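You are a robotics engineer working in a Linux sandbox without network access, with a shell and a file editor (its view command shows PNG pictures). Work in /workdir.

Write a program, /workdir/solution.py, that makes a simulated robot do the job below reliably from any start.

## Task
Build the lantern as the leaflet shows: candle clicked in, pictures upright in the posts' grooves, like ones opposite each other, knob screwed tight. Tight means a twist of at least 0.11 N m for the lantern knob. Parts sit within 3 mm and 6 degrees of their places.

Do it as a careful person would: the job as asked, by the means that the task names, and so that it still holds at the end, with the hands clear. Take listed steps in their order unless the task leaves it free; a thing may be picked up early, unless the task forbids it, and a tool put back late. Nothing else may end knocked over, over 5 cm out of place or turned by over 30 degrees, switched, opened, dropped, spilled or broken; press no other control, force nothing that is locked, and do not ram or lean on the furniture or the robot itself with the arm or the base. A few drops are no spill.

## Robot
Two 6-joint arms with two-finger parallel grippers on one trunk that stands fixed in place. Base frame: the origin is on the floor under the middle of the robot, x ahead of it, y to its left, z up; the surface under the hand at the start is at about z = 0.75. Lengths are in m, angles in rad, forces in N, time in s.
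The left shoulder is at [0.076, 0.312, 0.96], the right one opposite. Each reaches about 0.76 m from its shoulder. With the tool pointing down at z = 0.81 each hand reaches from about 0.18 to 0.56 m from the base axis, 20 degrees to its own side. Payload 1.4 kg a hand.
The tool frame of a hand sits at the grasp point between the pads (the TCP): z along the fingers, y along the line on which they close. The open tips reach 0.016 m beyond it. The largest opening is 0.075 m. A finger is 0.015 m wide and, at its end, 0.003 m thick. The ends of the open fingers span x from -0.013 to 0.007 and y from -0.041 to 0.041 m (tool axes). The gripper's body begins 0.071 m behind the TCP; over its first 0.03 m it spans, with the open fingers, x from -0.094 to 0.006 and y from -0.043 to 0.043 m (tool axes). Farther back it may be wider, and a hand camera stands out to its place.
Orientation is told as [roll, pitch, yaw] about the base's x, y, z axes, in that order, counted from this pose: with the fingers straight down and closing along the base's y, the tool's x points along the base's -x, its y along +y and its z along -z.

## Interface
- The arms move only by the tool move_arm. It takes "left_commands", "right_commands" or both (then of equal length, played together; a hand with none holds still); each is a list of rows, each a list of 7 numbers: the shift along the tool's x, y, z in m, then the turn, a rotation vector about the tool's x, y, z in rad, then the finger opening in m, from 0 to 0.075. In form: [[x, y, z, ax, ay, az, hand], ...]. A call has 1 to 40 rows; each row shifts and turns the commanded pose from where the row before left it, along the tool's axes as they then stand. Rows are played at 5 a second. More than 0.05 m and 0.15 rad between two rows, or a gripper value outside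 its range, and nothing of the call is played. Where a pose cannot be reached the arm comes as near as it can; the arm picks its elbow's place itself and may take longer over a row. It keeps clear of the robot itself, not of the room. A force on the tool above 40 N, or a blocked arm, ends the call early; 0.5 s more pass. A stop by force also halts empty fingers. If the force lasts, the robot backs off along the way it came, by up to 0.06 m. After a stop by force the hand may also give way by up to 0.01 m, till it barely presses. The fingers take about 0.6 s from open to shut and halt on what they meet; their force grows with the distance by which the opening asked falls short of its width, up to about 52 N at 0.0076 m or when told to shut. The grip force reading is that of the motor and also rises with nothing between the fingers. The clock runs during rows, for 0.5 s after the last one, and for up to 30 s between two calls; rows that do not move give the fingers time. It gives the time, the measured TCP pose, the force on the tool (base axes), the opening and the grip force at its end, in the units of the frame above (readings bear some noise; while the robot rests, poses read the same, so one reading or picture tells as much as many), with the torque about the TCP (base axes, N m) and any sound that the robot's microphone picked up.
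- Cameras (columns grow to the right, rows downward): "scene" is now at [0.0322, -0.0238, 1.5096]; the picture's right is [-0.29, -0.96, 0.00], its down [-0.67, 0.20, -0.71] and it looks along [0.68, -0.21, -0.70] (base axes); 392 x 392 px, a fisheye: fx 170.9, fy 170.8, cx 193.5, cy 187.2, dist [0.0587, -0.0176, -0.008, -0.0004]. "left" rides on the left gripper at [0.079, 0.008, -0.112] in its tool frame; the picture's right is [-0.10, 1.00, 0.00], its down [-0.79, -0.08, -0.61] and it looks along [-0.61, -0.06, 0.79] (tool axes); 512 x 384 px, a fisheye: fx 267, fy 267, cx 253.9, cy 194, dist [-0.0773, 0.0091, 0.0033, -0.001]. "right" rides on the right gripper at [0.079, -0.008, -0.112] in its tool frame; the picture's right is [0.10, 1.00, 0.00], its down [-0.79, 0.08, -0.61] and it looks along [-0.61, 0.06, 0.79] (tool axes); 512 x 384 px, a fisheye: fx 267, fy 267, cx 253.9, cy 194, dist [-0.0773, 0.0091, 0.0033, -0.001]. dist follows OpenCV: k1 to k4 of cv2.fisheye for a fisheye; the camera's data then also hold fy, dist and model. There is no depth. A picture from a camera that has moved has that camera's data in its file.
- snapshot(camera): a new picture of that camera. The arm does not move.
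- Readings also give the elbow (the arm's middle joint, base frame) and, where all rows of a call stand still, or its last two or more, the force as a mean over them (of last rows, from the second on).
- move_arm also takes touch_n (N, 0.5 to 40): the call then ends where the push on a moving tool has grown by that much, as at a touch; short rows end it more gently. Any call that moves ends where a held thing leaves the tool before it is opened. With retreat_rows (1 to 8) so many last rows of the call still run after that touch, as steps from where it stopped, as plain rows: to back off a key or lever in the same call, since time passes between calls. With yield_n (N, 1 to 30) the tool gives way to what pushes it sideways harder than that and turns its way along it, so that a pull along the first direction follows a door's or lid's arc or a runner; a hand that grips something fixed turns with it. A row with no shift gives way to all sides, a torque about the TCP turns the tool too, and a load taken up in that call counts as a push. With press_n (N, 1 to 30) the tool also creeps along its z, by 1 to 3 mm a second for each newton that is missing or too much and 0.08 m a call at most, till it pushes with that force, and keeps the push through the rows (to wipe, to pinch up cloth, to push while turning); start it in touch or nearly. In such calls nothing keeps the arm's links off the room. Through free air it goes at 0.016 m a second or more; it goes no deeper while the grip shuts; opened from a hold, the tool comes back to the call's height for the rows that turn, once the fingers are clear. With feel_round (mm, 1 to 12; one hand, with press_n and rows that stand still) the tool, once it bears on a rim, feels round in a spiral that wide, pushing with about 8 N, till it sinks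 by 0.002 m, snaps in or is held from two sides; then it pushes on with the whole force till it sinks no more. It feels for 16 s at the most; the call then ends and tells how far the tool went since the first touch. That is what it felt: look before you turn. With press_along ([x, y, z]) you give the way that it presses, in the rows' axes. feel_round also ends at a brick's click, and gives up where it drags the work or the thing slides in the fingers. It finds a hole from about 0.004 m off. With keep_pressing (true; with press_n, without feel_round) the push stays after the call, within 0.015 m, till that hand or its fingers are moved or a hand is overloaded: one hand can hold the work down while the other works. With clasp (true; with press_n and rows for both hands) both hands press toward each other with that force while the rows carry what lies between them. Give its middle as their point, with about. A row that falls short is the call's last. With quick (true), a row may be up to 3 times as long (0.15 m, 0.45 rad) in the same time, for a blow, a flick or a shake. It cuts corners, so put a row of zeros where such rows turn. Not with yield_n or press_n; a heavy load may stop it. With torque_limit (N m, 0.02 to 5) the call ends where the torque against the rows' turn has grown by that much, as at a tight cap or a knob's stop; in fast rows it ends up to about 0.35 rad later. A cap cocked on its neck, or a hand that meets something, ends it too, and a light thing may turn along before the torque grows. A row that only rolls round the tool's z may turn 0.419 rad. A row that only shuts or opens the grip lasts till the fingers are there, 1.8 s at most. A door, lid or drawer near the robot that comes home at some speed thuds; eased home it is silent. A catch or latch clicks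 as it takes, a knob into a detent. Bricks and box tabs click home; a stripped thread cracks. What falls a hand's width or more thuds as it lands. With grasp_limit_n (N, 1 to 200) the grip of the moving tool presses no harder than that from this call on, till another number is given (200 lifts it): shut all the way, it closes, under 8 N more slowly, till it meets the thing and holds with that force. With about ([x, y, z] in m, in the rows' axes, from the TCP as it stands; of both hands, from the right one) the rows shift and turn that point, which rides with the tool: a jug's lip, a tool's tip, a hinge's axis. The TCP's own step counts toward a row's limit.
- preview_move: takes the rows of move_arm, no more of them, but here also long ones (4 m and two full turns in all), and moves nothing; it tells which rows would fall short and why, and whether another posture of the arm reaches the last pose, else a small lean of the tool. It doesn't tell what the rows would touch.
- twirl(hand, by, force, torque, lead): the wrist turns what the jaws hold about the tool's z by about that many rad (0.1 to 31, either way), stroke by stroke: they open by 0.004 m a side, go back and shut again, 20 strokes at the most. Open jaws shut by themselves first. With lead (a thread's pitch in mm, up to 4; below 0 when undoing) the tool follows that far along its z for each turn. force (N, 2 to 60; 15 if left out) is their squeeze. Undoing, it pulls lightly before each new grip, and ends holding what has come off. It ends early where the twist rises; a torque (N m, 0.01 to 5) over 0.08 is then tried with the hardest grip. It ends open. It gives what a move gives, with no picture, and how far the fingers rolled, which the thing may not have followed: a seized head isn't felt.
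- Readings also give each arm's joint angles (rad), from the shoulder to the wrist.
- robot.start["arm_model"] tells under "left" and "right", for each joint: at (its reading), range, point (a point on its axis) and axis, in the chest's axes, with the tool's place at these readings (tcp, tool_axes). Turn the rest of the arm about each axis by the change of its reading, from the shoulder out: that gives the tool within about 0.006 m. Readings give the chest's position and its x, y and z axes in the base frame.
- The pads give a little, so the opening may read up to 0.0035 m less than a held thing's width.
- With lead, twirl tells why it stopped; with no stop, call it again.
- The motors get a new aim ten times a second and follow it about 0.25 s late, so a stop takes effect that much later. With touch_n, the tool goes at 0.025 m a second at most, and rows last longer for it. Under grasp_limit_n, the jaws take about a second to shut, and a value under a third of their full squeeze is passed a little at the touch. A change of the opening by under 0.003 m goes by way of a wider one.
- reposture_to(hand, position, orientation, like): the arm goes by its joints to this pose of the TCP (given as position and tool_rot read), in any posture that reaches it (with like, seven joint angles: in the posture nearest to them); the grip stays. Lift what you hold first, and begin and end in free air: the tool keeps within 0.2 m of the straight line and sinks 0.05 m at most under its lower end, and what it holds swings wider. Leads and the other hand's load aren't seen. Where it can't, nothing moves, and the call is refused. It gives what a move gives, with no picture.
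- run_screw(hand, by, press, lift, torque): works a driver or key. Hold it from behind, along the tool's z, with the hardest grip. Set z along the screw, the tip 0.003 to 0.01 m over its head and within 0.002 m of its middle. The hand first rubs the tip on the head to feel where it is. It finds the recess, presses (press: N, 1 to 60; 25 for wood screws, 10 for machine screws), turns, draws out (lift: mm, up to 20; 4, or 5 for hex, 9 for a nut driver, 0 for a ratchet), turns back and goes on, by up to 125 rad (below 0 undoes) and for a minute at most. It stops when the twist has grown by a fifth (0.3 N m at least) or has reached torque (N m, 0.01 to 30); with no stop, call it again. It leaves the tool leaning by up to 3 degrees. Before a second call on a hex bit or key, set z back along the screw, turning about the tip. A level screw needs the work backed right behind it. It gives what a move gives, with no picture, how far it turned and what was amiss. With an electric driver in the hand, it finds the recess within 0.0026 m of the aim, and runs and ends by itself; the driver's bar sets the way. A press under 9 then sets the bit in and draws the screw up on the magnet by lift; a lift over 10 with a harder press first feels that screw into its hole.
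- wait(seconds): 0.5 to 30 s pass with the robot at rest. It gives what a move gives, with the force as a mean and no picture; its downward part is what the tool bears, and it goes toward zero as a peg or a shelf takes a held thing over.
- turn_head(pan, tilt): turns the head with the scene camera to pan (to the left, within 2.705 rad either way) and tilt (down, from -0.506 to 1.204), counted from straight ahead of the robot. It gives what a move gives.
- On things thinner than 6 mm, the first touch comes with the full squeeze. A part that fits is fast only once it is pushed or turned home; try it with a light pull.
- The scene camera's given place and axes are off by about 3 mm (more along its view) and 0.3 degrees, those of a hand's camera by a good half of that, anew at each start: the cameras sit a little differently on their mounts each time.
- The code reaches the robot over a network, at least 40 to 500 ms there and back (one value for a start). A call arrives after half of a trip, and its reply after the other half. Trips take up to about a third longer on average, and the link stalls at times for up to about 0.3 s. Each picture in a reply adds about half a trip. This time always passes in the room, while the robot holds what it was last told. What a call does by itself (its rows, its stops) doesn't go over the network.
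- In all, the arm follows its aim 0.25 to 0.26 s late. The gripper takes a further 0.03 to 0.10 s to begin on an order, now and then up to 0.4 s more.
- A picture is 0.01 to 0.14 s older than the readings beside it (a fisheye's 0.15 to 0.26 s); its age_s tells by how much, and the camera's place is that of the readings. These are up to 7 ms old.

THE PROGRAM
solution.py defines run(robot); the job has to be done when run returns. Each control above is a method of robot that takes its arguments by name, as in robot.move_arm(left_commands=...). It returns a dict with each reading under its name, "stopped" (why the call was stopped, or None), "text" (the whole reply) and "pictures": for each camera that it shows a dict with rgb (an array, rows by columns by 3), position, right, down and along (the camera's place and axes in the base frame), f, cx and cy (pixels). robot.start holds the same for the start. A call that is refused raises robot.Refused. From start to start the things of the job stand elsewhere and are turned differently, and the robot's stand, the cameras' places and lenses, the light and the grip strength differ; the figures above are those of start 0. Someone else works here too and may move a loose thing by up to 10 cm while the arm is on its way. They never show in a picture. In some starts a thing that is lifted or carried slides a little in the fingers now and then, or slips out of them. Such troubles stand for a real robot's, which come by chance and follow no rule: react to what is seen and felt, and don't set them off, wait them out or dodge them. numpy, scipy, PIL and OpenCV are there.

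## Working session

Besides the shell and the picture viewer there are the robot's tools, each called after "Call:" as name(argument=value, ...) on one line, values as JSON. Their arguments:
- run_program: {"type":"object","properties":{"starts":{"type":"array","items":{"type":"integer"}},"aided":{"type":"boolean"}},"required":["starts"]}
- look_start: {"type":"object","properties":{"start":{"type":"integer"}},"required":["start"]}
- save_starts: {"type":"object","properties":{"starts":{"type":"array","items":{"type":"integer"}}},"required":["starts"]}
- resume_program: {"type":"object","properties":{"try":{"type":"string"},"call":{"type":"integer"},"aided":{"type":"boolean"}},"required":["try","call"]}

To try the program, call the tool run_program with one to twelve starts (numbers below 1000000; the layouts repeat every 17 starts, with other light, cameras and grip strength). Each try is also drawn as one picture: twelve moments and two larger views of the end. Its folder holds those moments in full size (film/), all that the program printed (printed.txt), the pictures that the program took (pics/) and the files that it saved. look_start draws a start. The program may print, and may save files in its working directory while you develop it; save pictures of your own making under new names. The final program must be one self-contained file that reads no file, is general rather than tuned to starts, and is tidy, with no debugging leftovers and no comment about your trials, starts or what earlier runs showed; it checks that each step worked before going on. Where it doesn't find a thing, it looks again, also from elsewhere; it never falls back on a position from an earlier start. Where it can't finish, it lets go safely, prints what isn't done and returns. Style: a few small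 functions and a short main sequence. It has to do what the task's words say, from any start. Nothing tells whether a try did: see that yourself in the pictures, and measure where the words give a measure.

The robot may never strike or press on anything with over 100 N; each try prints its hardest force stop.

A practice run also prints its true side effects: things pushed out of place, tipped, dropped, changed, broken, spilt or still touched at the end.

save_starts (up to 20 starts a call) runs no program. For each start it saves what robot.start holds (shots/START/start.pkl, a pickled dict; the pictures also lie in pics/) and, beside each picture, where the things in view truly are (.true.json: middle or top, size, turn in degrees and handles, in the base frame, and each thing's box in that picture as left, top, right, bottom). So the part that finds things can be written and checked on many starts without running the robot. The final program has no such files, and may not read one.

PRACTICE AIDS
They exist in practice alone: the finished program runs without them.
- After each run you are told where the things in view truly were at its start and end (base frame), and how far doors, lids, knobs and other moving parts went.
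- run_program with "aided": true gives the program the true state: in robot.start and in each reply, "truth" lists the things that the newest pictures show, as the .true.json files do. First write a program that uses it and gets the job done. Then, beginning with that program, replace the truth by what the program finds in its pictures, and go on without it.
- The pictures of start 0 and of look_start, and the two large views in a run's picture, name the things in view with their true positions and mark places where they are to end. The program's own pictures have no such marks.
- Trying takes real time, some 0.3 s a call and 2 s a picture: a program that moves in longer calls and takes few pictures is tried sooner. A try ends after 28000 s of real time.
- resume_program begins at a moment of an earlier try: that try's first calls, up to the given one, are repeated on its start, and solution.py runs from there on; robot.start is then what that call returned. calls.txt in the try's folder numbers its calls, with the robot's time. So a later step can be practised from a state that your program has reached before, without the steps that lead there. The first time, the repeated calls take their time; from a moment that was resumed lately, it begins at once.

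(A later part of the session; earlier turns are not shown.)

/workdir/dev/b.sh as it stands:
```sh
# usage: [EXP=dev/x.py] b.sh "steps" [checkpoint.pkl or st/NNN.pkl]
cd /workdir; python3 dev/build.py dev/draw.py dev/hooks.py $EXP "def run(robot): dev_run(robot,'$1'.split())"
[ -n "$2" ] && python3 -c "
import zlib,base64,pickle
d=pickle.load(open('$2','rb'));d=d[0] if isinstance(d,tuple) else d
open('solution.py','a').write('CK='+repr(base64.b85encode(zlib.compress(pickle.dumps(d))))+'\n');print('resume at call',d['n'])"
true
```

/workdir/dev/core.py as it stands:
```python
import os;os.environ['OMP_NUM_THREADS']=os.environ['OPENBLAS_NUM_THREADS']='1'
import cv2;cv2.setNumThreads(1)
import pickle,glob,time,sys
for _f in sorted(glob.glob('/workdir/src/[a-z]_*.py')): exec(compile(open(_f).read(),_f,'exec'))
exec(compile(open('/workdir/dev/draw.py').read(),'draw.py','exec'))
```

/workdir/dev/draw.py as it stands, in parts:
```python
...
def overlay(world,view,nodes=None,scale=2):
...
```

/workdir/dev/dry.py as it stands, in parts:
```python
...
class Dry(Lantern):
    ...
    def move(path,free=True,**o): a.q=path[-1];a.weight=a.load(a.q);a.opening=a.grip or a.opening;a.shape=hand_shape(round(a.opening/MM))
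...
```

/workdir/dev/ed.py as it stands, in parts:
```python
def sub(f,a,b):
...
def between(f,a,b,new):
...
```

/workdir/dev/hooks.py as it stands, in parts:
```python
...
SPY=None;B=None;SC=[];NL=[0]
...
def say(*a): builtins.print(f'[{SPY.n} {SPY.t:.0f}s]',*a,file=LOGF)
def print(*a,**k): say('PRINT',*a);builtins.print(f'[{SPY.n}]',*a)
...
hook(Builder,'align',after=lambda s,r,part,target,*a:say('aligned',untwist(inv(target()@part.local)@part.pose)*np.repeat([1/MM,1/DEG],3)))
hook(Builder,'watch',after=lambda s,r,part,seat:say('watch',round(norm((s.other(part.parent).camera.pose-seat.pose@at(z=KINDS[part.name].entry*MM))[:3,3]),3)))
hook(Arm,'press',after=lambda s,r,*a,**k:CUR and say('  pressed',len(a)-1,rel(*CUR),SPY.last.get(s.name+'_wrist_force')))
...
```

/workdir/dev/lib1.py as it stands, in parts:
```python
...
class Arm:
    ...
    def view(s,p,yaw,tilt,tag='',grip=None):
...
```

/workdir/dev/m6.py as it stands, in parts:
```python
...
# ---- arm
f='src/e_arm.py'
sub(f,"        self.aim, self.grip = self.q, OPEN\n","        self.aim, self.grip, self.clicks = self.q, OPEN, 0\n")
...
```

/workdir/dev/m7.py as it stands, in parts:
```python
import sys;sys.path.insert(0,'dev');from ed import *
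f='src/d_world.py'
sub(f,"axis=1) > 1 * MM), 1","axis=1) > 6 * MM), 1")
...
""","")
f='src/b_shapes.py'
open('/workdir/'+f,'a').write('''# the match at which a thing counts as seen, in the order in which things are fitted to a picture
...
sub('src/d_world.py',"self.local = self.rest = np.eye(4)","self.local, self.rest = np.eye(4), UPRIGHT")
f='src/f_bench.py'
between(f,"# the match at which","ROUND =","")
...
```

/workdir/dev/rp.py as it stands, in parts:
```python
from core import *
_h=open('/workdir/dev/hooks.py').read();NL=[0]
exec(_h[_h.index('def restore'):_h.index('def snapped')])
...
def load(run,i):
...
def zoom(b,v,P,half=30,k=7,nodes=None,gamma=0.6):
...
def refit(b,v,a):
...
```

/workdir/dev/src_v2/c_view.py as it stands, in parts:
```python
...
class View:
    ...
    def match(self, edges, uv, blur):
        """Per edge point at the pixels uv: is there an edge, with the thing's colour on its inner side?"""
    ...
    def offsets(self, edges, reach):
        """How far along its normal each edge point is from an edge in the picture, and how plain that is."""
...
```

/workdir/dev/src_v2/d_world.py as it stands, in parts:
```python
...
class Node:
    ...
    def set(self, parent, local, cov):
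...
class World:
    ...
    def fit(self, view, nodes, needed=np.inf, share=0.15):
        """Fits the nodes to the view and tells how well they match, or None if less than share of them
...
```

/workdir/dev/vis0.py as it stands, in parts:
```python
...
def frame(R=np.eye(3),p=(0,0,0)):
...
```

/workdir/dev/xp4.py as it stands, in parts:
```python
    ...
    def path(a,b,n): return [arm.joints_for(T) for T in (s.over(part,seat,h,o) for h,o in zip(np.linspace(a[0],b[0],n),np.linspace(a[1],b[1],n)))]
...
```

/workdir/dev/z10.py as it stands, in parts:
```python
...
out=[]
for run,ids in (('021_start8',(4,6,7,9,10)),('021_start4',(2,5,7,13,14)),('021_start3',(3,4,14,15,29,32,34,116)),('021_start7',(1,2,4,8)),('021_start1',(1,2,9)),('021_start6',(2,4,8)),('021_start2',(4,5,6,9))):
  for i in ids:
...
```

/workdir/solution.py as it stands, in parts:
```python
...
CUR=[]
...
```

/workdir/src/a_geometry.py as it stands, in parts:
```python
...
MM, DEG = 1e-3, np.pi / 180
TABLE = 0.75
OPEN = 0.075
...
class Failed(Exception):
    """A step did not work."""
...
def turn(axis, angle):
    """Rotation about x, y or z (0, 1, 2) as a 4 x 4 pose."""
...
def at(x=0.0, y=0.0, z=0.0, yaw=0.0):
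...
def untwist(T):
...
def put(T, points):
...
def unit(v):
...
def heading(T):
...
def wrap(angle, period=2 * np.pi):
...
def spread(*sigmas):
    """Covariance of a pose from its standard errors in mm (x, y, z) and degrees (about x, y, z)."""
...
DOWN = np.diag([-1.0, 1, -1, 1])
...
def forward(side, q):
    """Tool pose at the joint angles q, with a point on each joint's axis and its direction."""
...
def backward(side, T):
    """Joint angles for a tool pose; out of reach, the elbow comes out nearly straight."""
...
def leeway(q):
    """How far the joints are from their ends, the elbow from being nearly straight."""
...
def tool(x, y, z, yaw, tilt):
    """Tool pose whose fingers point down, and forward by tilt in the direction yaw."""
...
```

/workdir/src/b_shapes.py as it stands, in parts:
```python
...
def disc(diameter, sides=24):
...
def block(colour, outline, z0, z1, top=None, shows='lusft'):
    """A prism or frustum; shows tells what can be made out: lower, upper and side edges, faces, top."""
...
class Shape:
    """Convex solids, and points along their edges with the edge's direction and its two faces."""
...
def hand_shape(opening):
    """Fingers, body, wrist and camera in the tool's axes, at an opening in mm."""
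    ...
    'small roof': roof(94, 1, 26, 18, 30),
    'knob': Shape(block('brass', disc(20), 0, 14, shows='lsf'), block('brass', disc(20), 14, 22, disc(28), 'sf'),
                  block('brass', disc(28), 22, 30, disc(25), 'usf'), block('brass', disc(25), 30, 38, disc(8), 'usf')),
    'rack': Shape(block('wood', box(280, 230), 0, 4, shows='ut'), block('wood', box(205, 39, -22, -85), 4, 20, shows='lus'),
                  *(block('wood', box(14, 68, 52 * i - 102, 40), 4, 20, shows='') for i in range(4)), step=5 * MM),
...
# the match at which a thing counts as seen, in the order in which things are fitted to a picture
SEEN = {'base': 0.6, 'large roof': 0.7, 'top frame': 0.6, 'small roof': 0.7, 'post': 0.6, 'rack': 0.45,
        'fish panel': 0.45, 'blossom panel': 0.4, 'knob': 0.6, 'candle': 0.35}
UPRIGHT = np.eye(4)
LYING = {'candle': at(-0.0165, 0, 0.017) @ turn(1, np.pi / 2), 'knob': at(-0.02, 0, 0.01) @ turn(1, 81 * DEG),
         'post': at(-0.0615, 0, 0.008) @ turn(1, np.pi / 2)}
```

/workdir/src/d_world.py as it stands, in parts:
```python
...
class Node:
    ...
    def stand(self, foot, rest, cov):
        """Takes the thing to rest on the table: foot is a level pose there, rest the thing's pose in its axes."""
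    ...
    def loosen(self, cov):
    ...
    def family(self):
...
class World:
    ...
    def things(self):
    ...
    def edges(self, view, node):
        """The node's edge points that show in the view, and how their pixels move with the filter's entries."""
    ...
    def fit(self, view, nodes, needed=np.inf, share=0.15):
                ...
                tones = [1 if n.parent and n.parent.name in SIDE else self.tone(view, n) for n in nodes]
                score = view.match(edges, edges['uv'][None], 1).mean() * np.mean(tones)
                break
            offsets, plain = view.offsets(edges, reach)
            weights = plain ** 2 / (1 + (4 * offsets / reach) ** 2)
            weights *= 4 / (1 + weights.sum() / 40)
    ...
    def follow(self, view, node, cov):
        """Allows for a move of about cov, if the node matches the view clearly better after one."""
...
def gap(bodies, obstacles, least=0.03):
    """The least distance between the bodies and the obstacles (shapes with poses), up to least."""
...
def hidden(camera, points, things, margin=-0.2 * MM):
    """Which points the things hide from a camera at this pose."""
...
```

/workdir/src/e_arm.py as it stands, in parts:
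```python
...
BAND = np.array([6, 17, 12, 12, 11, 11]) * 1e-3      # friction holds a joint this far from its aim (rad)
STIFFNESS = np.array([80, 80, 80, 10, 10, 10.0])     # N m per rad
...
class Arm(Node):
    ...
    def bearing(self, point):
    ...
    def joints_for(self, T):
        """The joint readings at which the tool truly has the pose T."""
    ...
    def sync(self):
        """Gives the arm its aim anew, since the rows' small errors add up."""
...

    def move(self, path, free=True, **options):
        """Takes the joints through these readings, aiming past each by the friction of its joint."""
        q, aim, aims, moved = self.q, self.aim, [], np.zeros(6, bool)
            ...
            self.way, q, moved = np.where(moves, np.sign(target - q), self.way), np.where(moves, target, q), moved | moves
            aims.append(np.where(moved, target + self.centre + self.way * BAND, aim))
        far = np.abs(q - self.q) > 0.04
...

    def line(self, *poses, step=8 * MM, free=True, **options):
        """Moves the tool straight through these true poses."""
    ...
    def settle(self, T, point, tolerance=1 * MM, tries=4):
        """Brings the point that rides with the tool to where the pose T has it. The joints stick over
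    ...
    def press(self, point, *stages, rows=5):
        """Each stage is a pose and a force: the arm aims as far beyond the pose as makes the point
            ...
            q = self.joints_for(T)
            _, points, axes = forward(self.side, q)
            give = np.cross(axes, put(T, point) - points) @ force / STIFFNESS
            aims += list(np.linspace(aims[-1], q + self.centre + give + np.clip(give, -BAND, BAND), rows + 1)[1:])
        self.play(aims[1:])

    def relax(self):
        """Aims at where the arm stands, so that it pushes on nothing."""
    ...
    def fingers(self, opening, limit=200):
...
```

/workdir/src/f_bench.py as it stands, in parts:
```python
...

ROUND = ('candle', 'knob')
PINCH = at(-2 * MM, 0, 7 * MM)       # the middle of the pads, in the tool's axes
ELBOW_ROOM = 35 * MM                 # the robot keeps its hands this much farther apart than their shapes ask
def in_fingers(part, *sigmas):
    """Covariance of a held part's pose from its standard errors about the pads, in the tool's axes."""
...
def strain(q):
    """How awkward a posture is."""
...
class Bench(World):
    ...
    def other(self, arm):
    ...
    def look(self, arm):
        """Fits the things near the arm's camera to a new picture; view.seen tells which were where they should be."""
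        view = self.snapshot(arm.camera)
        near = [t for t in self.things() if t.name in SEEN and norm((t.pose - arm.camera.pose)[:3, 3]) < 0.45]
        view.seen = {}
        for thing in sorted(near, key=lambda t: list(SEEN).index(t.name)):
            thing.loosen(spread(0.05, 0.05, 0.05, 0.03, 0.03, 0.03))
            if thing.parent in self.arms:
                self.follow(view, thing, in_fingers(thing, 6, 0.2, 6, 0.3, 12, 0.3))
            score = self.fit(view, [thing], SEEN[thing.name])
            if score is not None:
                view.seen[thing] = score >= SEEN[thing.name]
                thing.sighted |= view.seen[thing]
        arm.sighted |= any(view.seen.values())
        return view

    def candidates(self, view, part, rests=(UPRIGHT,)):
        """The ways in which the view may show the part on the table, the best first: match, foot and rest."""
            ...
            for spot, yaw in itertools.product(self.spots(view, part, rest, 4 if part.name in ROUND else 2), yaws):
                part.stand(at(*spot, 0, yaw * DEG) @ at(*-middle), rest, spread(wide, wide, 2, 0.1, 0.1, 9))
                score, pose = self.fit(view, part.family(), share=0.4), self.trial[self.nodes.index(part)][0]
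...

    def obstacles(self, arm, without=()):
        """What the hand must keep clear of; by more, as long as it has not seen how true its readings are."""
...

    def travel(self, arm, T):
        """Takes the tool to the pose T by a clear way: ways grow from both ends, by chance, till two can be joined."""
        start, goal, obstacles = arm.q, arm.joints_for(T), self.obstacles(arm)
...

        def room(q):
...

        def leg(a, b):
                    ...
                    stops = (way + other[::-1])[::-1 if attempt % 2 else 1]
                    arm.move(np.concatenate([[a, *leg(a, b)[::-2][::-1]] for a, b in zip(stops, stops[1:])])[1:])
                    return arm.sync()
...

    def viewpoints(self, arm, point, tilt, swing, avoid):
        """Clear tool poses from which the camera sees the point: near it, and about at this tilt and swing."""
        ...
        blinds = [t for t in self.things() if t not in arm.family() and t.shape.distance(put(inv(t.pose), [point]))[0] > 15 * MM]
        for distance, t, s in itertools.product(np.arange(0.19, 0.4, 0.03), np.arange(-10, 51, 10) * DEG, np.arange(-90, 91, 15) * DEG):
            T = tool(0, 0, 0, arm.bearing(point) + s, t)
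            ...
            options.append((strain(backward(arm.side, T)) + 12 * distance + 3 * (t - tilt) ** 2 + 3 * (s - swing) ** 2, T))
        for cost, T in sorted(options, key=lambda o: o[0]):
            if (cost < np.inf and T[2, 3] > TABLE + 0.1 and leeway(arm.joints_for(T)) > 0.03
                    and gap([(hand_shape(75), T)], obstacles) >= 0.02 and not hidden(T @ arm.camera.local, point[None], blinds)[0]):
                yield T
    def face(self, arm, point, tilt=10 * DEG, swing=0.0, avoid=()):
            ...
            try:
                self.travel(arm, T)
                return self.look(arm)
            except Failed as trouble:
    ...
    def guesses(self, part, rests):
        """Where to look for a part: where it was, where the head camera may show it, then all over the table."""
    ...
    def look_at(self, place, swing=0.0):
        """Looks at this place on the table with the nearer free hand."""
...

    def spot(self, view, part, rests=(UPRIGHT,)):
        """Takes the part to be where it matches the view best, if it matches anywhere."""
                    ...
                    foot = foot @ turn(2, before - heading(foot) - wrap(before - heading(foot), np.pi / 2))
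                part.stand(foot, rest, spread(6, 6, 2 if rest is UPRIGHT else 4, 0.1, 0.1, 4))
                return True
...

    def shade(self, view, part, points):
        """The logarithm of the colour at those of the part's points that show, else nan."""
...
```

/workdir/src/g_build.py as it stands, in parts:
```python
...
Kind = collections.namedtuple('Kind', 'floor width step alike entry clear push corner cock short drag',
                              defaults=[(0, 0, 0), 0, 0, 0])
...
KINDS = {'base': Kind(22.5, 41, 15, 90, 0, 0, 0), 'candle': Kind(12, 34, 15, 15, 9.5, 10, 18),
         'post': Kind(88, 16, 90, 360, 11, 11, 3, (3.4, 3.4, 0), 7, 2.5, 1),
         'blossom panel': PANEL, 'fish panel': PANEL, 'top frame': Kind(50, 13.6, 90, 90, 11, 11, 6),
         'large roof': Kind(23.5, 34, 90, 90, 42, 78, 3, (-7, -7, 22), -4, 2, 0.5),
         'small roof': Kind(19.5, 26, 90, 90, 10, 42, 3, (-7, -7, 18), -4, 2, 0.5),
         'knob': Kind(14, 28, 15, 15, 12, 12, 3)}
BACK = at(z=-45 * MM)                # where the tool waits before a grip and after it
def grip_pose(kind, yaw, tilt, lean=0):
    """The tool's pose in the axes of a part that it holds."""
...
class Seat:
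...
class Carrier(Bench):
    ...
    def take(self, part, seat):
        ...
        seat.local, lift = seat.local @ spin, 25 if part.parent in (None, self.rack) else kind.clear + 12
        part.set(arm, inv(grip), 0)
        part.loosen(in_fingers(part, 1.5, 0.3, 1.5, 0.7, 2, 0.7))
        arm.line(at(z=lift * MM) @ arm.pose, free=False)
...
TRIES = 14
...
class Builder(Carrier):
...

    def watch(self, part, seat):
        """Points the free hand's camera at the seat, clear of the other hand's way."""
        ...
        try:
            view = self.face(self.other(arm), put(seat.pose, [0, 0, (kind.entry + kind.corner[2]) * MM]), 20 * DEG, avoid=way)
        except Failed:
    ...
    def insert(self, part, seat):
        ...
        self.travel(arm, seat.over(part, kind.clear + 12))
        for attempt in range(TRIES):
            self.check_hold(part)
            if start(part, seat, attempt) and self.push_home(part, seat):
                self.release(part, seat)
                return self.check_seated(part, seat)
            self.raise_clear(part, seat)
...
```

View /workdir/dev/a.png

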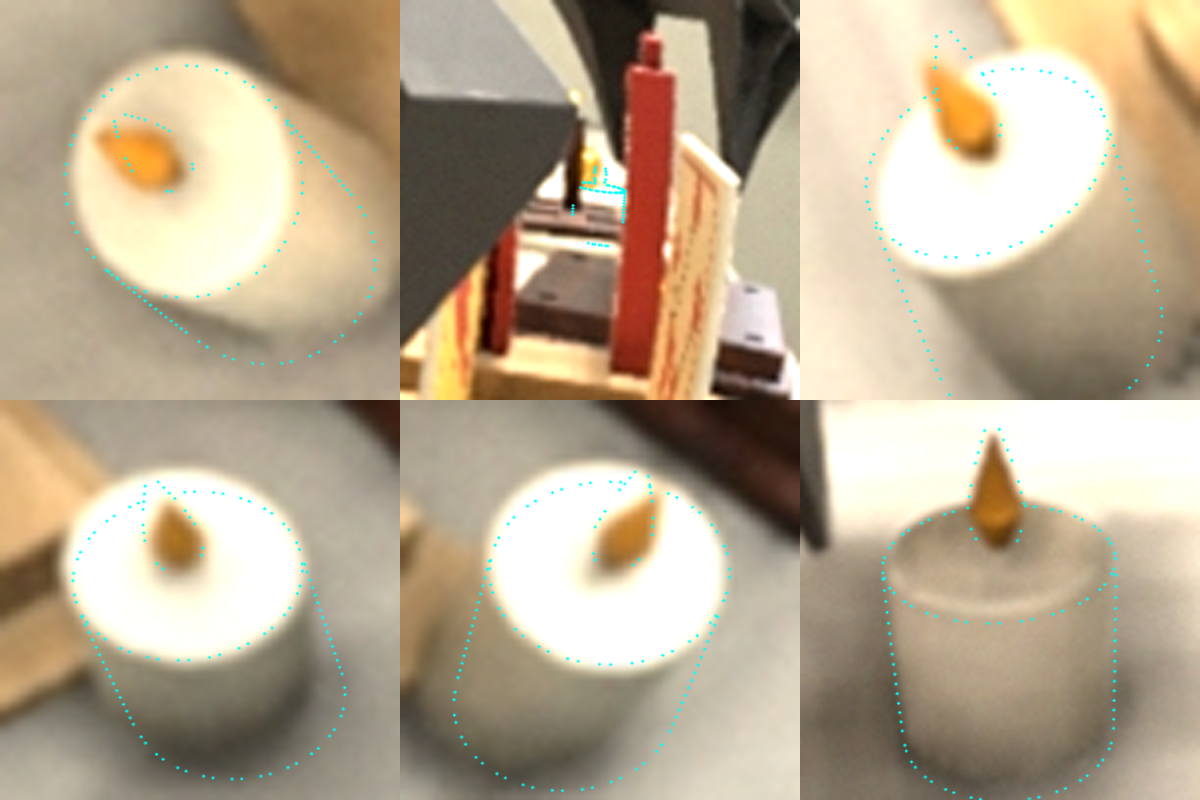

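```bash
cd /workdir; cat > dev/z11.py <<'EOF'
from rp import *
ims=[]
for run,i,h in (('021_start8',213,40),('021_start8',214,50),('021_start8',215,50),('021_start8',222,30),('021_start8',223,50),('021_start8',225,30)):
    b,a,v=load(run,i);c=b.knob;refit(b,v,a)
    ims.append(cv2.resize(zoom(b,v,put(c.pose,[0,0,0.02]),h,8,[c],gamma=0.8),(440,440),interpolation=cv2.INTER_AREA))
cv2.imwrite('dev/a.png',np.vstack([np.hstack(ims[i:i+3]) for i in range(0,len(ims),3)]))
EOF
python3 dev/z11.py; grep -h -A12 '"lantern knob"' shots/0/pics/*.true.json | tr -d ' \n' | cut -c1-400; python3 - <<'EOF'
import json,glob
for f in glob.glob('/workdir/shots/1/pics/*.true.json'):
    for t in json.load(open(f))['things']:
        if 'knob' in t['name'] or 'frame' in t['name']: print(t)
EOF
```

```text
{"time_s":0.0,"things":[{"name":"lanternbase","centre":[0.566,-0.003,0.765],"size":[0.132,0.132,0.03],"yaw":171.0,"tilt":0,"foot_top_z":[0.75,0.78],"box":[40,224,93,269]},{"name":"lanternpost","centre":[0.445,0.135,0.819],"size":[0.016,0.016,0.123],"yaw":-90.0,"tilt":0,"foot_top_z":[0.758,0.881],"box":[52,211,87,266]},{"name":"lanternpost","centre":[0.497,0.135,0.819],"size":[0.016,0.016,0.123],"y
{'name': 'top frame', 'centre': [0.318, -0.254, 0.798], 'size': [0.116, 0.116, 0.089], 'yaw': -167.0, 'tilt': 0, 'foot_top_z': [0.754, 0.843], 'box': [238, 193, 268, 221]}
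{'name': 'lantern knob', 'centre': [0.262, -0.362, 0.773], 'size': [0.028, 0.028, 0.038], 'yaw': -116.0, 'tilt': 0, 'foot_top_z': [0.754, 0.792], 'box': [272, 214, 280, 220]}
{'name': 'top frame', 'centre': [0.318, -0.254, 0.798], 'size': [0.116, 0.116, 0.089], 'yaw': -167.0, 'tilt': 0, 'foot_top_z': [0.754, 0.843], 'box': [77, 58, 179, 153]}
{'name': 'lantern knob', 'centre': [0.262, -0.362, 0.773], 'size': [0.028, 0.028, 0.038], 'yaw': -116.0, 'tilt': 0, 'foot_top_z': [0.754, 0.792], 'box': [54, 63, 81, 91]}
{'name': 'top frame', 'centre': [0.318, -0.254, 0.798], 'size': [0.116, 0.116, 0.089], 'yaw': -167.0, 'tilt': 0, 'foot_top_z': [0.754, 0.843], 'box': [-15, 82, 50, 175]}
{'name': 'lantern knob', 'centre': [0.262, -0.362, 0.773], 'size': [0.028, 0.028, 0.038], 'yaw': -116.0, 'tilt': 0, 'foot_top_z': [0.754, 0.792], 'box': [-20, 119, -11, 133]}
```

View /workdir/dev/a.png

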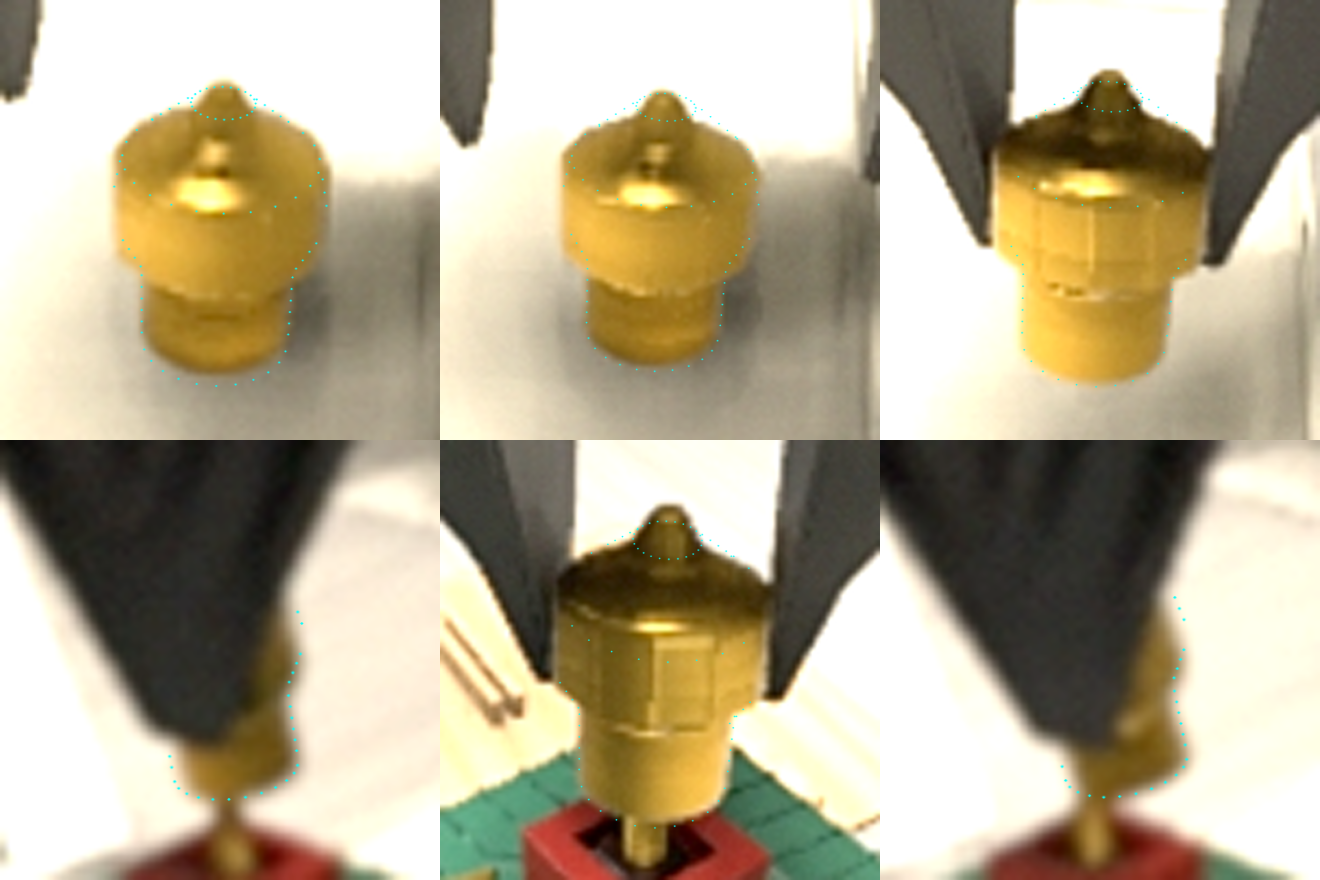

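```bash
cd /workdir; python3 - <<'EOF'
import sys;sys.path.insert(0,'dev')
from ed import *
between('src/b_shapes.py',"    'knob': Shape(","    'rack': Shape(","""    'knob': Shape(block('brass', disc(19.5), 0, 14, shows='lsf'), block('brass', disc(27.6), 14, 26.5),
                  block('brass', disc(26), 26.5, 31, disc(10), 'sf'), block('brass', disc(10), 31, 38, disc(3), 'sf')),
""")
sub('src/g_build.py',"'knob': Kind(14, 28,","'knob': Kind(9.5, 28,")
sub('src/b_shapes.py',"'knob': 0.6, 'candle': 0.35}","'knob': 0.55, 'candle': 0.38}\nROUND = ('candle', 'knob')")
sub('src/f_bench.py',"ROUND = ('candle', 'knob')\n","")
sub('src/d_world.py',"""                score = view.match(edges, edges['uv'][None], 1).mean() * np.mean(tones)
""","""                score = view.match(edges, edges['uv'][None], 1).mean() * np.mean(tones)
                if nodes[0].name in ROUND and not nodes[0].sighted and view.camera.parent:
                    score *= min(1, np.mean(np.abs(view.offsets(edges, 3)[0]) < 0.8) / 0.65)
""")
sub('src/f_bench.py',"rest, spread(wide, wide, 2, 0.1, 0.1, 9))","rest, spread(wide, wide, 2, *[LEAN.get(part.name, 1)] * 2, 9))")
sub('src/f_bench.py',"spread(6, 6, 2 if rest is UPRIGHT else 4, 0.1, 0.1, 4))","spread(6, 6, 2 if rest is UPRIGHT else 4, *[LEAN.get(part.name, 1)] * 2, 4))")
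sub('src/b_shapes.py',"UPRIGHT = np.eye(4)\n","LEAN = {'base': 0.1, 'rack': 0.1, 'candle': 5, 'knob': 3}      # by how many degrees a thing may stand askew, if not by 1\nUPRIGHT = np.eye(4)\n")
between('src/f_bench.py',"        for distance, t, s in itertools.product(","        for cost, T in sorted(options","""        for t, s in itertools.product(np.arange(-10, 51, 10) * DEG, np.arange(-90, 91, 15) * DEG):
            turned = tool(0, 0, 0, arm.bearing(point) + s, t)
            for distance, (u, v) in itertools.product(np.arange(0.19, 0.4, 0.03), ((0, -0.3), (0, -0.6), (0.55, -0.3), (-0.55, -0.3))):
                T = at(*point - put(turned @ arm.camera.local, distance * unit(np.array([u, v, 1])))) @ turned
                options.append((strain(backward(arm.side, T)) + 20 * distance + 3 * (u * u + (v + 0.3) ** 2)
                                + 3 * (t - tilt) ** 2 + 3 * (s - swing) ** 2, T))
""")
sub('src/f_bench.py',"""            if (cost < np.inf and T[2, 3] > TABLE + 0.1 and leeway(arm.joints_for(T)) > 0.03
                    and gap([(hand_shape(75), T)], obstacles) >= 0.02 and not hidden(T @ arm.camera.local, point[None], blinds)[0]):""",
"""            if (cost < np.inf and T[2, 3] > TABLE + 0.1 and all(gap([(hand_shape(75), T)], [o]) >= 0.02 for o in obstacles[::-1])
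                    and leeway(arm.joints_for(T)) > 0.03 and not hidden(T @ arm.camera.local, point[None], blinds)[0]):""")
EOF
python3 dev/z11.py; (timeout 550 python3 dev/z9.py 2>&1 | tr -d "'," > /tmp/z9.txt & python3 dev/dry.py 0 2 5 9 15 2>&1 | sed 's/ t[0-9]* -*[0-9]*>-*[0-9]*//g'; wait); cat /tmp/z9.txt
```

```text
0: base:r1.6 @ [0.41 0.01] 10 0.8 candl:l1.4/31 post:l1.8/37 post:l1.3/37 post:l1.3/34 post:l1.3/31 bloss:l2.3/28 bloss:l7.8/31 fish :l2.9/28 fish :l3.4/28 top f:r1.3/31 large:r1.7/31 small:r1.6/31 knob:r1.4/28 [23s 154]
2: base:r1.2 @ [ 0.31 -0.11] -10 1.2 candl:r1.4/31 post:l1.9/34 post:l1.4/34 post:l1.5/37 post:l1.4/37 bloss:l1.6/28 bloss:l2.7/28 fish :r3.2/34 fish :l1.8/28 top f:r1.3/31 large:r1.4/31 small:r1.4/31 knob:r1.7/28 [25s 154]
5: base:r1.2 @ [ 0.28 -0.14] -20 1.2 candl:r5.9/34the right arm finds no clear way
  FAILED give up [11s 9]
9: top f:l2.6 base:r1.5 @ [0.36 0.01] 0 0.5 candl:l1.5/31 post:l1.3/31 post:l1.3/31 post:l1.4/34 post:l1.2/31 bloss:l2.0/28 bloss:l3.5/31 fish :l2.1/31 fish :l1.9/28 top f:l1.4/31 large:r1.6/31 small:r1.6/31 knob:r1.4/28 [27s 159]
15: base:r1.2 @ [ 0.28 -0.09] -20 0.7 candl:l2.0/34 post:l1.5/34 post:l1.3/31 post:l1.4/37 post:l1.3/31 bloss:l1.5/28 bloss:l2.0/31 fish :l1.6/37 fish :l2.3/31 top f:r1.4/34 large:r1.2/31 small:r1.3/31 knob:r1.9/28 [22s 154]
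start8 4 0.55 [(0.2 381 U) (0.19 148 L)]
start8 6 0.51 [(0.26 305 L) (0.16 206 L)]
start8 7 0.86 [(0.86 4 U) (0.43 83 L)]
start8 9 0.51 [(0.53 1 U) (0.35 53 L)]
start8 10 0.51 [(0.39 5 U) (0.32 140 U)]
start4 2 0.75 [(0.75 1 U) (0.57 35 L)]
start4 5 0.73 [(0.73 0 U) (0.56 57 L)]
start4 7 0.68 [(0.68 0 U) (0.32 178 L)]
start4 13 0.63 [(0.62 0 U) (0.46 171 L)]
start4 14 0.65 [(0.65 0 U) (0.37 159 L)]
start3 3 0.44 [(0.83 3 U) (0.39 203 L)]
start3 4 0.51 [(0.65 4 U) (0.54 763 L)]
start3 14 0.46 [(0.67 505 U) (0.19 133 L)]
start3 15 0.51 [(0.32 157 L) (0.24 104 L)]
start3 29 None [(0.09 276 L) (0.03 224 L)]
start3 32 None [(0.41 141 U) (0.41 318 U)]
start3 34 None [(0.51 317 U) (0.31 214 L)]
start3 116 None [(0.65 332 U) (0.41 188 L)]
start7 1 0.27 [(0.78 1 U) (0.35 51 L)]
start7 2 0.62 [(0.78 3 U) (0.35 629 L)]
start7 4 0.6 [(0.71 4 U) (0.57 38 L)]
start7 8 None [(0.32 810 L) (0.24 134 L)]
start1 1 0.69 [(0.69 1 U) (0.42 36 L)]
start1 2 None [(0.52 553 L) (0.5 676 L)]
start1 9 0.72 [(0.72 2 U) (0.37 98 L)]
start6 2 0.66 [(0.7 45 L) (0.67 49 L)]
start6 4 0.68 [(0.78 273 L) (0.69 2 U)]
start6 8 0.58 [(0.58 0 U) (0.36 203 L)]
start2 4 None [(0.38 499 L) (0.31 470 U)]
start2 5 0.01 [(0.6 174 U) (0.18 221 L)]
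start2 6 0.02 [(0.52 512 L) (0.52 249 L)]
start2 9 0.01 [(0.71 181 U) (0.48 505 L)]
```

```bash
cd /workdir; python3 - <<'EOF'
import sys;sys.path.insert(0,'dev')
from ed import *
f='src/f_bench.py'
sub(f,'''    def travel(self, arm, T):
        """Takes the tool to the pose T by a clear way: ways grow from both ends, by chance, till two can be joined."""''','''    def route(self, arm, T):
        """Joint angles along a clear way to the pose T, if one is found: ways grow from both ends, by chance, till two can be joined."""''')
between(f,"                    arm.move(np.concatenate([[a, *leg","    def viewpoints",'''                    return np.concatenate([[a, *leg(a, b)[::-2][::-1]] for a, b in zip(stops, stops[1:])])[1:]

    def travel(self, arm, T, insist=True):
        """Takes the tool to the pose T; where it must, the other arm makes room."""
        path = self.route(arm, T)
        if path is None and insist:
            self.park(self.other(arm))
            path = self.route(arm, T)
        if path is None:
            raise Failed(f'the {arm.name} arm finds no clear way')
        arm.move(path)
        arm.sync()

    def park(self, arm):
        arm.grip = arm.grip if len(arm.family()) > 2 else OPEN
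        T = tool(0.2, 0.56 * arm.side, 1.0, 1.0 * arm.side, 0.3)
        if norm((arm.pose - T)[:3, 3]) > 0.03:
            self.travel(arm, T, insist=False)

''')
sub(f,"""                self.travel(arm, T)
                return self.look(arm)""","""                self.travel(arm, T, insist=False)
                return self.look(arm)""")
between(f,"    def spot(self","    def shade",'''    def spot(self, view, part, rests=(UPRIGHT,), near=None):
        """Takes the part to be where it matches the view best, if it matches anywhere (or near this place)."""
        before, part.sighted = heading(part.pose), False
        for score, foot, rest in self.candidates(view, part, rests):
            if score >= SEEN[part.name] and (near is None or norm(foot[:2, 3] - near) < 0.18):
                if part is self.base:
                    foot = foot @ turn(2, before - heading(foot) - wrap(before - heading(foot), np.pi / 2))
                part.stand(foot, rest, spread(6, 6, 2 if rest is UPRIGHT else 4, *[LEAN.get(part.name, 1)] * 2, 4))
                return True

    def locate(self, part, rests=(UPRIGHT,)):
        """Makes sure with a hand camera where the part is: a new find counts once a second view bears it out."""
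        for place in self.guesses(part, rests):
            with contextlib.suppress(Failed):
                for swing in (0, -0.6, 0.3):
                    view = self.look_at(place, swing)
                    if view.seen.get(part):
                        return
                    if not self.spot(view, part, rests, place):
                        break
                    place = part.foot[:2, 3]
        raise Failed(f'the {part.name} is not to be seen')

''')
between(f,"        near = [t for t in self.things() if t.name in SEEN","        arm.sighted |=",'''        near = [t for t in self.things() if t.name in SEEN and norm((t.pose - arm.camera.pose)[:3, 3]) < 0.45]
        view.seen = {}
        for thing in sorted(near, key=lambda t: list(SEEN).index(t.name)):
            if thing.parent is self.rack and not self.rack.sighted:
                continue
            thing.loosen(spread(0.05, 0.05, 0.05, 0.03, 0.03, 0.03))
            if thing.parent in self.arms:
                self.follow(view, thing, in_fingers(thing, 6, 0.2, 6, 0.3, 12, 0.3))
            score = self.fit(view, [thing], SEEN[thing.name]) if thing.sighted else self.fit(view, thing.family(), SEEN[thing.name], 0.4)
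            if score is not None:
                view.seen[thing] = score >= SEEN[thing.name]
                thing.sighted |= view.seen[thing]
''')
sub('src/b_shapes.py',"'small roof': 0.7, 'post': 0.6, 'rack': 0.45,","'small roof': 0.7, 'rack': 0.45, 'post': 0.6,")
g='src/g_build.py'
sub(g,"def watch(self, part, seat):","def watch(self, part, seat, swing=0.0):")
sub(g,"20 * DEG, avoid=way)","20 * DEG, swing, way)")
sub(g,"""        for attempt in range(TRIES):
            self.check_hold(part)
""","""        for attempt in range(TRIES):
            if attempt % 4 == 3:
                self.watch(part, seat, 0.6 * (-1) ** (attempt // 4))
            self.check_hold(part)
""")
sub('dev/hooks.py',"after=lambda s,r,part,seat:say('watch'","after=lambda s,r,part,seat,*a:say('watch'")
EOF
cat > dev/z12.py <<'EOF'
from rp import *
b,a,v=load('021_start1',11);refit(b,v,a);print(v.seen.get(b.base),b.fit(v,[b.base]),untwist(inv(PINCH)@b.base.local))
cv2.imwrite('dev/a.png',overlay(b,v,[b.base]))
EOF
python3 dev/z12.py; grep -v look runs/021_start1/log.txt | tail -12 | cut -c1-200; python3 dev/dry.py 5 | sed 's/ t[0-9]* -*[0-9]*>-*[0-9]*//g'
```

```text
False 0.4081454873085022 [ 0.0124 -0.      0.0314  1.4274 -2.4537 -0.2454]
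[34 85s] Traceback (most recent call last):
  File "solution.py", line 1290, in dev_run
    for step in steps: say('STEP',step);pickle.dump(state(B),open(f'ck_{step}.pkl','wb'));getattr(B,step)()
                                                                                          ~~~~~~~~~~~~~~~^^
  File "solution.py", line 1164, in place_base
    self.attempt(self.base, Seat(None, best), self.set_down)
    ~~~~~~~~~~~~^^^^^^^^^^^^^^^^^^^^^^^^^^^^^^^^^^^^^^^^^^^^
  File "solution.py", line 1135, in attempt
    raise Failed(f'the {part.name} is not in its place')
<run_path>.Failed: the base is not in its place

[34 85s] PRINT end, real 121 cpu 20
5: base:r1.2 @ [ 0.28 -0.14] -20 1.2 candl:r5.9/34 post:l2.0/34 post:l1.4/31 post:l1.5/34 post:l1.3/34 bloss:l1.7/28 bloss:l3.0/31 fish :r3.0/37 fish :l1.7/28 top f:r1.6/31 large:r1.3/31 small:r1.3/31 knob:r1.6/28 [27s 154]
```

View /workdir/dev/a.png

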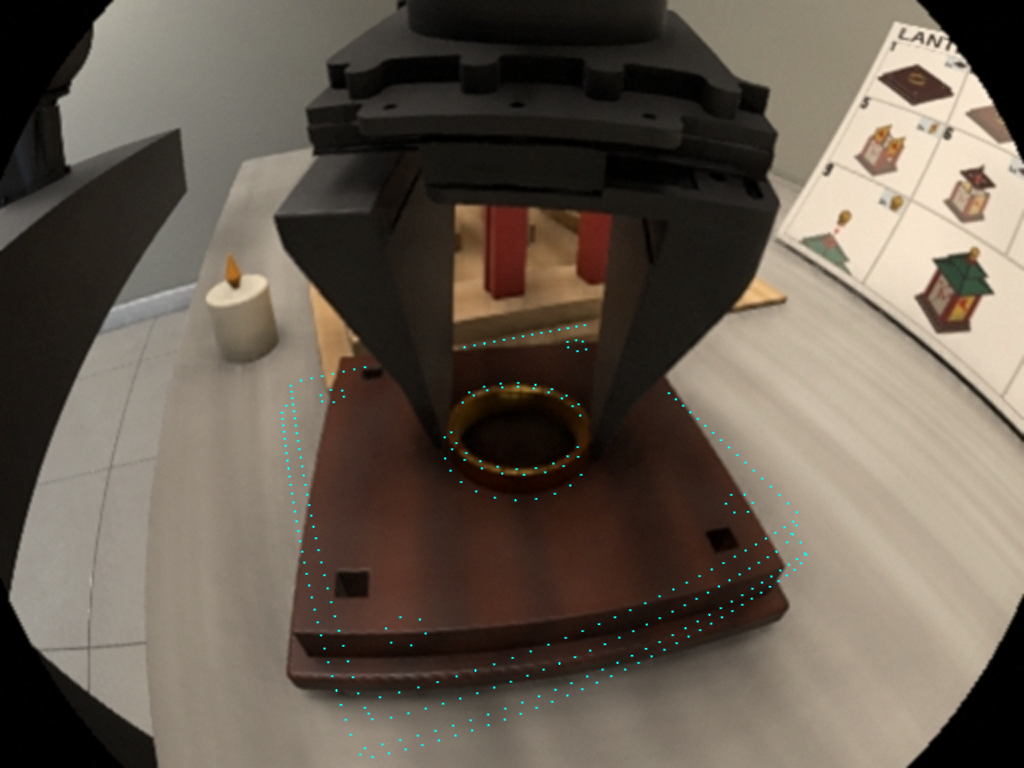

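```bash
cd /workdir; python3 - <<'EOF'
import sys;sys.path.insert(0,'dev')
from ed import *
sub('src/g_build.py',"""        part.set(arm, inv(grip), 0)
""","""        part.set(arm, inv(grip), spread(0, 0, 0, 0, 0, 10 * (part is self.base)))
""")
e='src/e_arm.py'
sub(e,'''    def move(self, path, free=True, **options):
        """Takes the joints through these readings, aiming past each by the friction of its joint."""''','''    def give(self, q, point, force):
        """How far the joints give way when the point that rides with the tool pushes with this force."""
        T, points, axes = forward(self.side, q)
        return np.cross(axes, put(T, point) - points) @ force / STIFFNESS

    def move(self, path, free=True, push=0.0, **options):
        """Takes the joints through these readings, aiming past each by the friction of its joint, and pushing down (N)."""''')
sub(e,"aims.append(np.where(moved, target + self.centre + self.way * BAND, aim))","aims.append(np.where(moved, target + self.centre + self.way * BAND + self.give(target, np.zeros(3), [0, 0, -push]), aim))")
sub(e,"""            _, points, axes = forward(self.side, q)
            give = np.cross(axes, put(T, point) - points) @ force / STIFFNESS
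""","""            give = self.give(q, point, force)
""")
EOF
cat > dev/xp7.py <<'EOF'
def run_of(s,arm):
    kind,centre=KINDS['knob'],at(*s.knob.pose[:3,3]);runs=[];obst=s.obstacles(arm,[s.other(arm),*s.knob.family()])
    yaws=arm.bearing(centre[:3,3])/DEG+np.arange(90,-91,-5)
    for tilt in range(0,46,5):
        Ts=[centre@grip_pose(kind,y,tilt) for y in yaws]
        good=[strain(arm.joints_for(T))<3 and gap([(hand_shape(45),T)],obst)>5*MM for T in Ts]
        for ok,g in itertools.groupby(zip(yaws,good),lambda p:p[1]):
            ys=[y for y,_ in g]
            if ok: runs.append((min(5*len(ys),150)-2*tilt,tilt,ys[:31]))
    return max(runs)[1:]
def tr(s):
    return [(t['name'][-5:],t['centre'],t['yaw'],t['tilt']) for t in SPY.truth if t['name'] in('lantern knob','top frame')]
def exp(s):
    k=s.knob;seat=Seat(s.frame,at(z=0.077));s.take(k,Seat(s.frame,at(z=0.077)));CUR[:]=[k,seat];arm=k.parent;kind=KINDS['knob']
    s.watch(k,seat);s.travel(arm,at(*(seat.pose@at(z=0.024)-k.pose)[:3,3])@arm.pose);seat.local=seat.local@turn(2,heading(inv(seat.pose)@k.pose))
    s.check_hold(k);s.align(k,lambda:seat.over(k,15));say('TR',tr(s))
    low=at(z=(6-seat.miss(k)[2])*MM)@arm.pose;arm.line(low,step=3*MM,free=False);arm.press(k.local[:3,3],(low,[0,0,-1.5]),rows=3);s.observe(k);say('TR',seat.miss(k),tr(s))
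    tilt,yaws=run_of(s,arm);say('run',tilt,yaws[0],yaws[-1])
    h0=heading(arm.pose@DOWN)/DEG;c=at(*k.pose[:3,3]);T0=arm.pose
    arm.line(*[c@turn(2,-a*DEG)@inv(c)@T0 for a in np.arange(10,max(11,min(60,h0-yaws[-1])),10)],step=16*MM,free=False,push=2)
    s.observe(k);say('TR',seat.miss(k),tr(s))
    for n in range(30):
        h=seat.miss(k)[2];arm.relax();arm.fingers(0.045);k.set(s.frame,seat.local@at(z=h*MM),spread(1,1,1.5,1,1,0.1))
        c=at(*k.pose[:3,3]);Ts=[c@grip_pose(kind,y,tilt) for y in yaws]
        i=int(np.argmin([norm(untwist(inv(arm.pose)@T)[3:]) for T in Ts]))
        arm.line(*Ts[i::-3],Ts[0],step=22*MM);s.frame.loosen(spread(2,2,0,0,0,8));v=s.look(arm)
        say('OPEN',n,v.seen.get(k),seat.miss(k),round(heading(s.frame.pose)/DEG),tr(s))
        if not v.seen.get(k) or n>1 and abs(wrap(heading(s.frame.pose)-last))>10*DEG: break
        last=heading(s.frame.pose);c=at(*k.pose[:3,3]);Ts=[c@grip_pose(kind,y,tilt) for y in yaws]
        arm.settle(Ts[0],PINCH[:3,3],1.5*MM,2);arm.fingers(0,15);k.set(arm,inv(arm.pose)@k.pose,spread(.5,.5,.5,.5,.5,.1))
        arm.line(*Ts[3::3],Ts[-1],step=18*MM,free=False,push=2)
        say('  stroke',arm.opening,untwist(inv(Ts[-1])@arm.pose)*np.repeat([1/MM,1/DEG],3),SPY.last[arm.name+'_torque'],SPY.last[arm.name+'_wrist_force'])
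Lantern.exp=exp
EOF
EXP=dev/xp7.py sh dev/b.sh "survey exp"
```

```text
1527 lines
```

Call:
run_program(starts=[0,1,2,3,5,6,7,12], aided=true)

```text
start 0: the simulator could not run this start; take another

start 1: the simulator could not run this start; take another

start 2: the simulator could not run this start; take another

start 3: the simulator could not run this start; take another

start 5: the simulator could not run this start; take another

start 6: the simulator could not run this start; take another

start 7: the simulator could not run this start; take another

start 12: the simulator could not run this start; take another
```

```bash
cd /workdir; ls -t runs | head -5; df -h /workdir | tail -1; du -sh runs; free -m | head -2; python3 -c "
import runpy;g=runpy.run_path('solution.py');print('loads', 'run' in g)"; rm -f log.txt
```

```text
021_start3
021_start4
021_start7
021_start0
021_start2
/dev/vda        252G  2.3G   79G   3% /
876M	runs
               total        used        free      shared  buff/cache   available
Mem:            3984         323        3548          13         334        3661
loads True
```

Call:
run_program(starts=[1], aided=true)

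```text
start 1: the program ran to its end; ended at 166 s after 76 calls; force stops 0; side effects: nl knob is still touched; picture: runs/023_start1/film.png
truly, at the start (base frame, m): lantern base middle [0.355, -0.03, 0.765], turned 79.0 degrees; lantern post middle [0.308, 0.148, 0.819], turned -91.0 degrees; lantern post middle [0.36, 0.147, 0.819], turned 89.0 degrees; lantern post middle [0.412, 0.146, 0.819], turned -1.0 degrees; lantern post middle [0.464, 0.145, 0.819], turned 179.0 degrees; blossom panel middle [0.308, 0.273, 0.806], turned -91.0 degrees; fish panel middle [0.36, 0.272, 0.806], turned -91.0 degrees; blossom panel middle [0.464, 0.27, 0.806], turned -91.0 degrees; fish panel middle [0.412, 0.271, 0.806], turned -91.0 degrees; top frame middle [0.318, -0.254, 0.798], turned -167.0 degrees; large roof middle [0.474, -0.22, 0.772], turned -90.0 degrees; small roof middle [0.474, -0.37, 0.769], turned -90.0 degrees; plastic candle middle [0.231, 0.179, 0.776], turned -180.0 degrees; lantern knob middle [0.262, -0.362, 0.773], turned -116.0 degrees; lantern parts rack middle [0.409, 0.231, 0.76], turned -91.0 degrees; lantern parts tray middle [0.4, -0.28, 0.755], turned -90.0 degrees
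truly, at the end (base frame, m): lantern base middle [0.355, -0.03, 0.765], turned 79.0 degrees; lantern post middle [0.308, 0.148, 0.819], turned -91.0 degrees; lantern post middle [0.36, 0.147, 0.819], turned 89.0 degrees; lantern post middle [0.412, 0.146, 0.819], turned -1.0 degrees; lantern post middle [0.464, 0.145, 0.819], turned 179.0 degrees; blossom panel middle [0.308, 0.273, 0.806], turned -91.0 degrees; fish panel middle [0.36, 0.272, 0.806], turned -91.0 degrees; blossom panel middle [0.464, 0.27, 0.806], turned -91.0 degrees; fish panel middle [0.412, 0.271, 0.806], turned -91.0 degrees; top frame middle [0.318, -0.254, 0.798], turned -167.0 degrees; large roof middle [0.474, -0.22, 0.772], turned -90.0 degrees; small roof middle [0.474, -0.37, 0.769], turned -90.0 degrees; plastic candle middle [0.231, 0.179, 0.776], turned -180.0 degrees; lantern knob middle [0.317, -0.254, 0.862], turned -123.0 degrees; lantern parts tray middle [0.4, -0.28, 0.755], turned -90.0 degrees; red plug middle [0.28, -0.518, 0.756], turned 90.0 degrees
.play(aims, **options)
    ~~~~~~~~~^^^^^^^^^^^^^^^^^
  File "solution.py", line 1431, in g
    r=f(s,*a,**k)
  File "solution.py", line 649, in play
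    raise Failed(f"the {self.name} arm was stopped: {reply['stopped'] or 'out of reach'}")
<run_path>.Failed: the right arm was stopped: out of reach

[76] end, real 251 cpu 20
```

```bash
cd /workdir; sed -n '/STEP exp/,$p' runs/023_start1/log.txt | grep -v "look " | sed 's/  */ /g; s/\[ /[/g' | cut -c1-420 | head -24
```

```text
[35 97s] STEP exp
[35 97s] TAKE knob [0.265, -0.364, 0.753]
[46 114s] took knob right 0.0264 tilt 19
[49 121s] locate base True
[55 140s] watch 0.787
[70 158s] aligned [-1.52 0.44 -0.67 -0.27 0.36 0.11]
[70 158s] TR [('frame', [0.318, -0.254, 0.798], -167.0, 0), (' knob', [0.317, -0.254, 0.863], -118.0, 3)]
[72 162s] pressed 1 [0.39 -0.54 13.75 -0.43 -0.05 0.34] [2.6, 0.7, 8.3]
[74 162s] TR [-1.14 0.5 13.76] [('frame', [0.318, -0.254, 0.798], -167.0, 0), (' knob', [0.317, -0.254, 0.862], -118.0, 4)]
[74 162s] run 0 100.20333594930182 -49.79666405069818
[75 165s] STOP move_arm None right hand out of reach, approached as far as the arm can: row 3 (row 3: joint 6 at its end (1 is at the shoulder); short by 0.001 m and 0.052 rad) 
[76 166s] Traceback (most recent call last):
 File "solution.py", line 1487, in dev_run
 for step in steps: say('STEP',step);pickle.dump(state(B),open(f'ck_{step}.pkl','wb'));getattr(B,step)()
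 ~~~~~~~~~~~~~~~^^
 File "solution.py", line 1511, in exp
 arm.line(*[c@turn(2,-a*DEG)@inv(c)@T0 for a in np.arange(10,max(11,min(60,h0-yaws[-1])),10)],step=16*MM,free=False,push=2)
 ~~~~~~~~^^^^^^^^^^^^^^^^^^^^^^^^^^^^^^^^^^^^^^^^^^^^^^^^^^^^^^^^^^^^^^^^^^^^^^^^^^^^^^^^^^^^^^^^^^^^^^^^^^^^^^^^^^^^^^^^^^
 File "solution.py", line 679, in line
 self.move(path, free, **options)
 ~~~~~~~~~^^^^^^^^^^^^^^^^^^^^^^^
 File "solution.py", line 668, in move
 self.play(aims, **options)
 ~~~~~~~~~^^^^^^^^^^^^^^^^^
```

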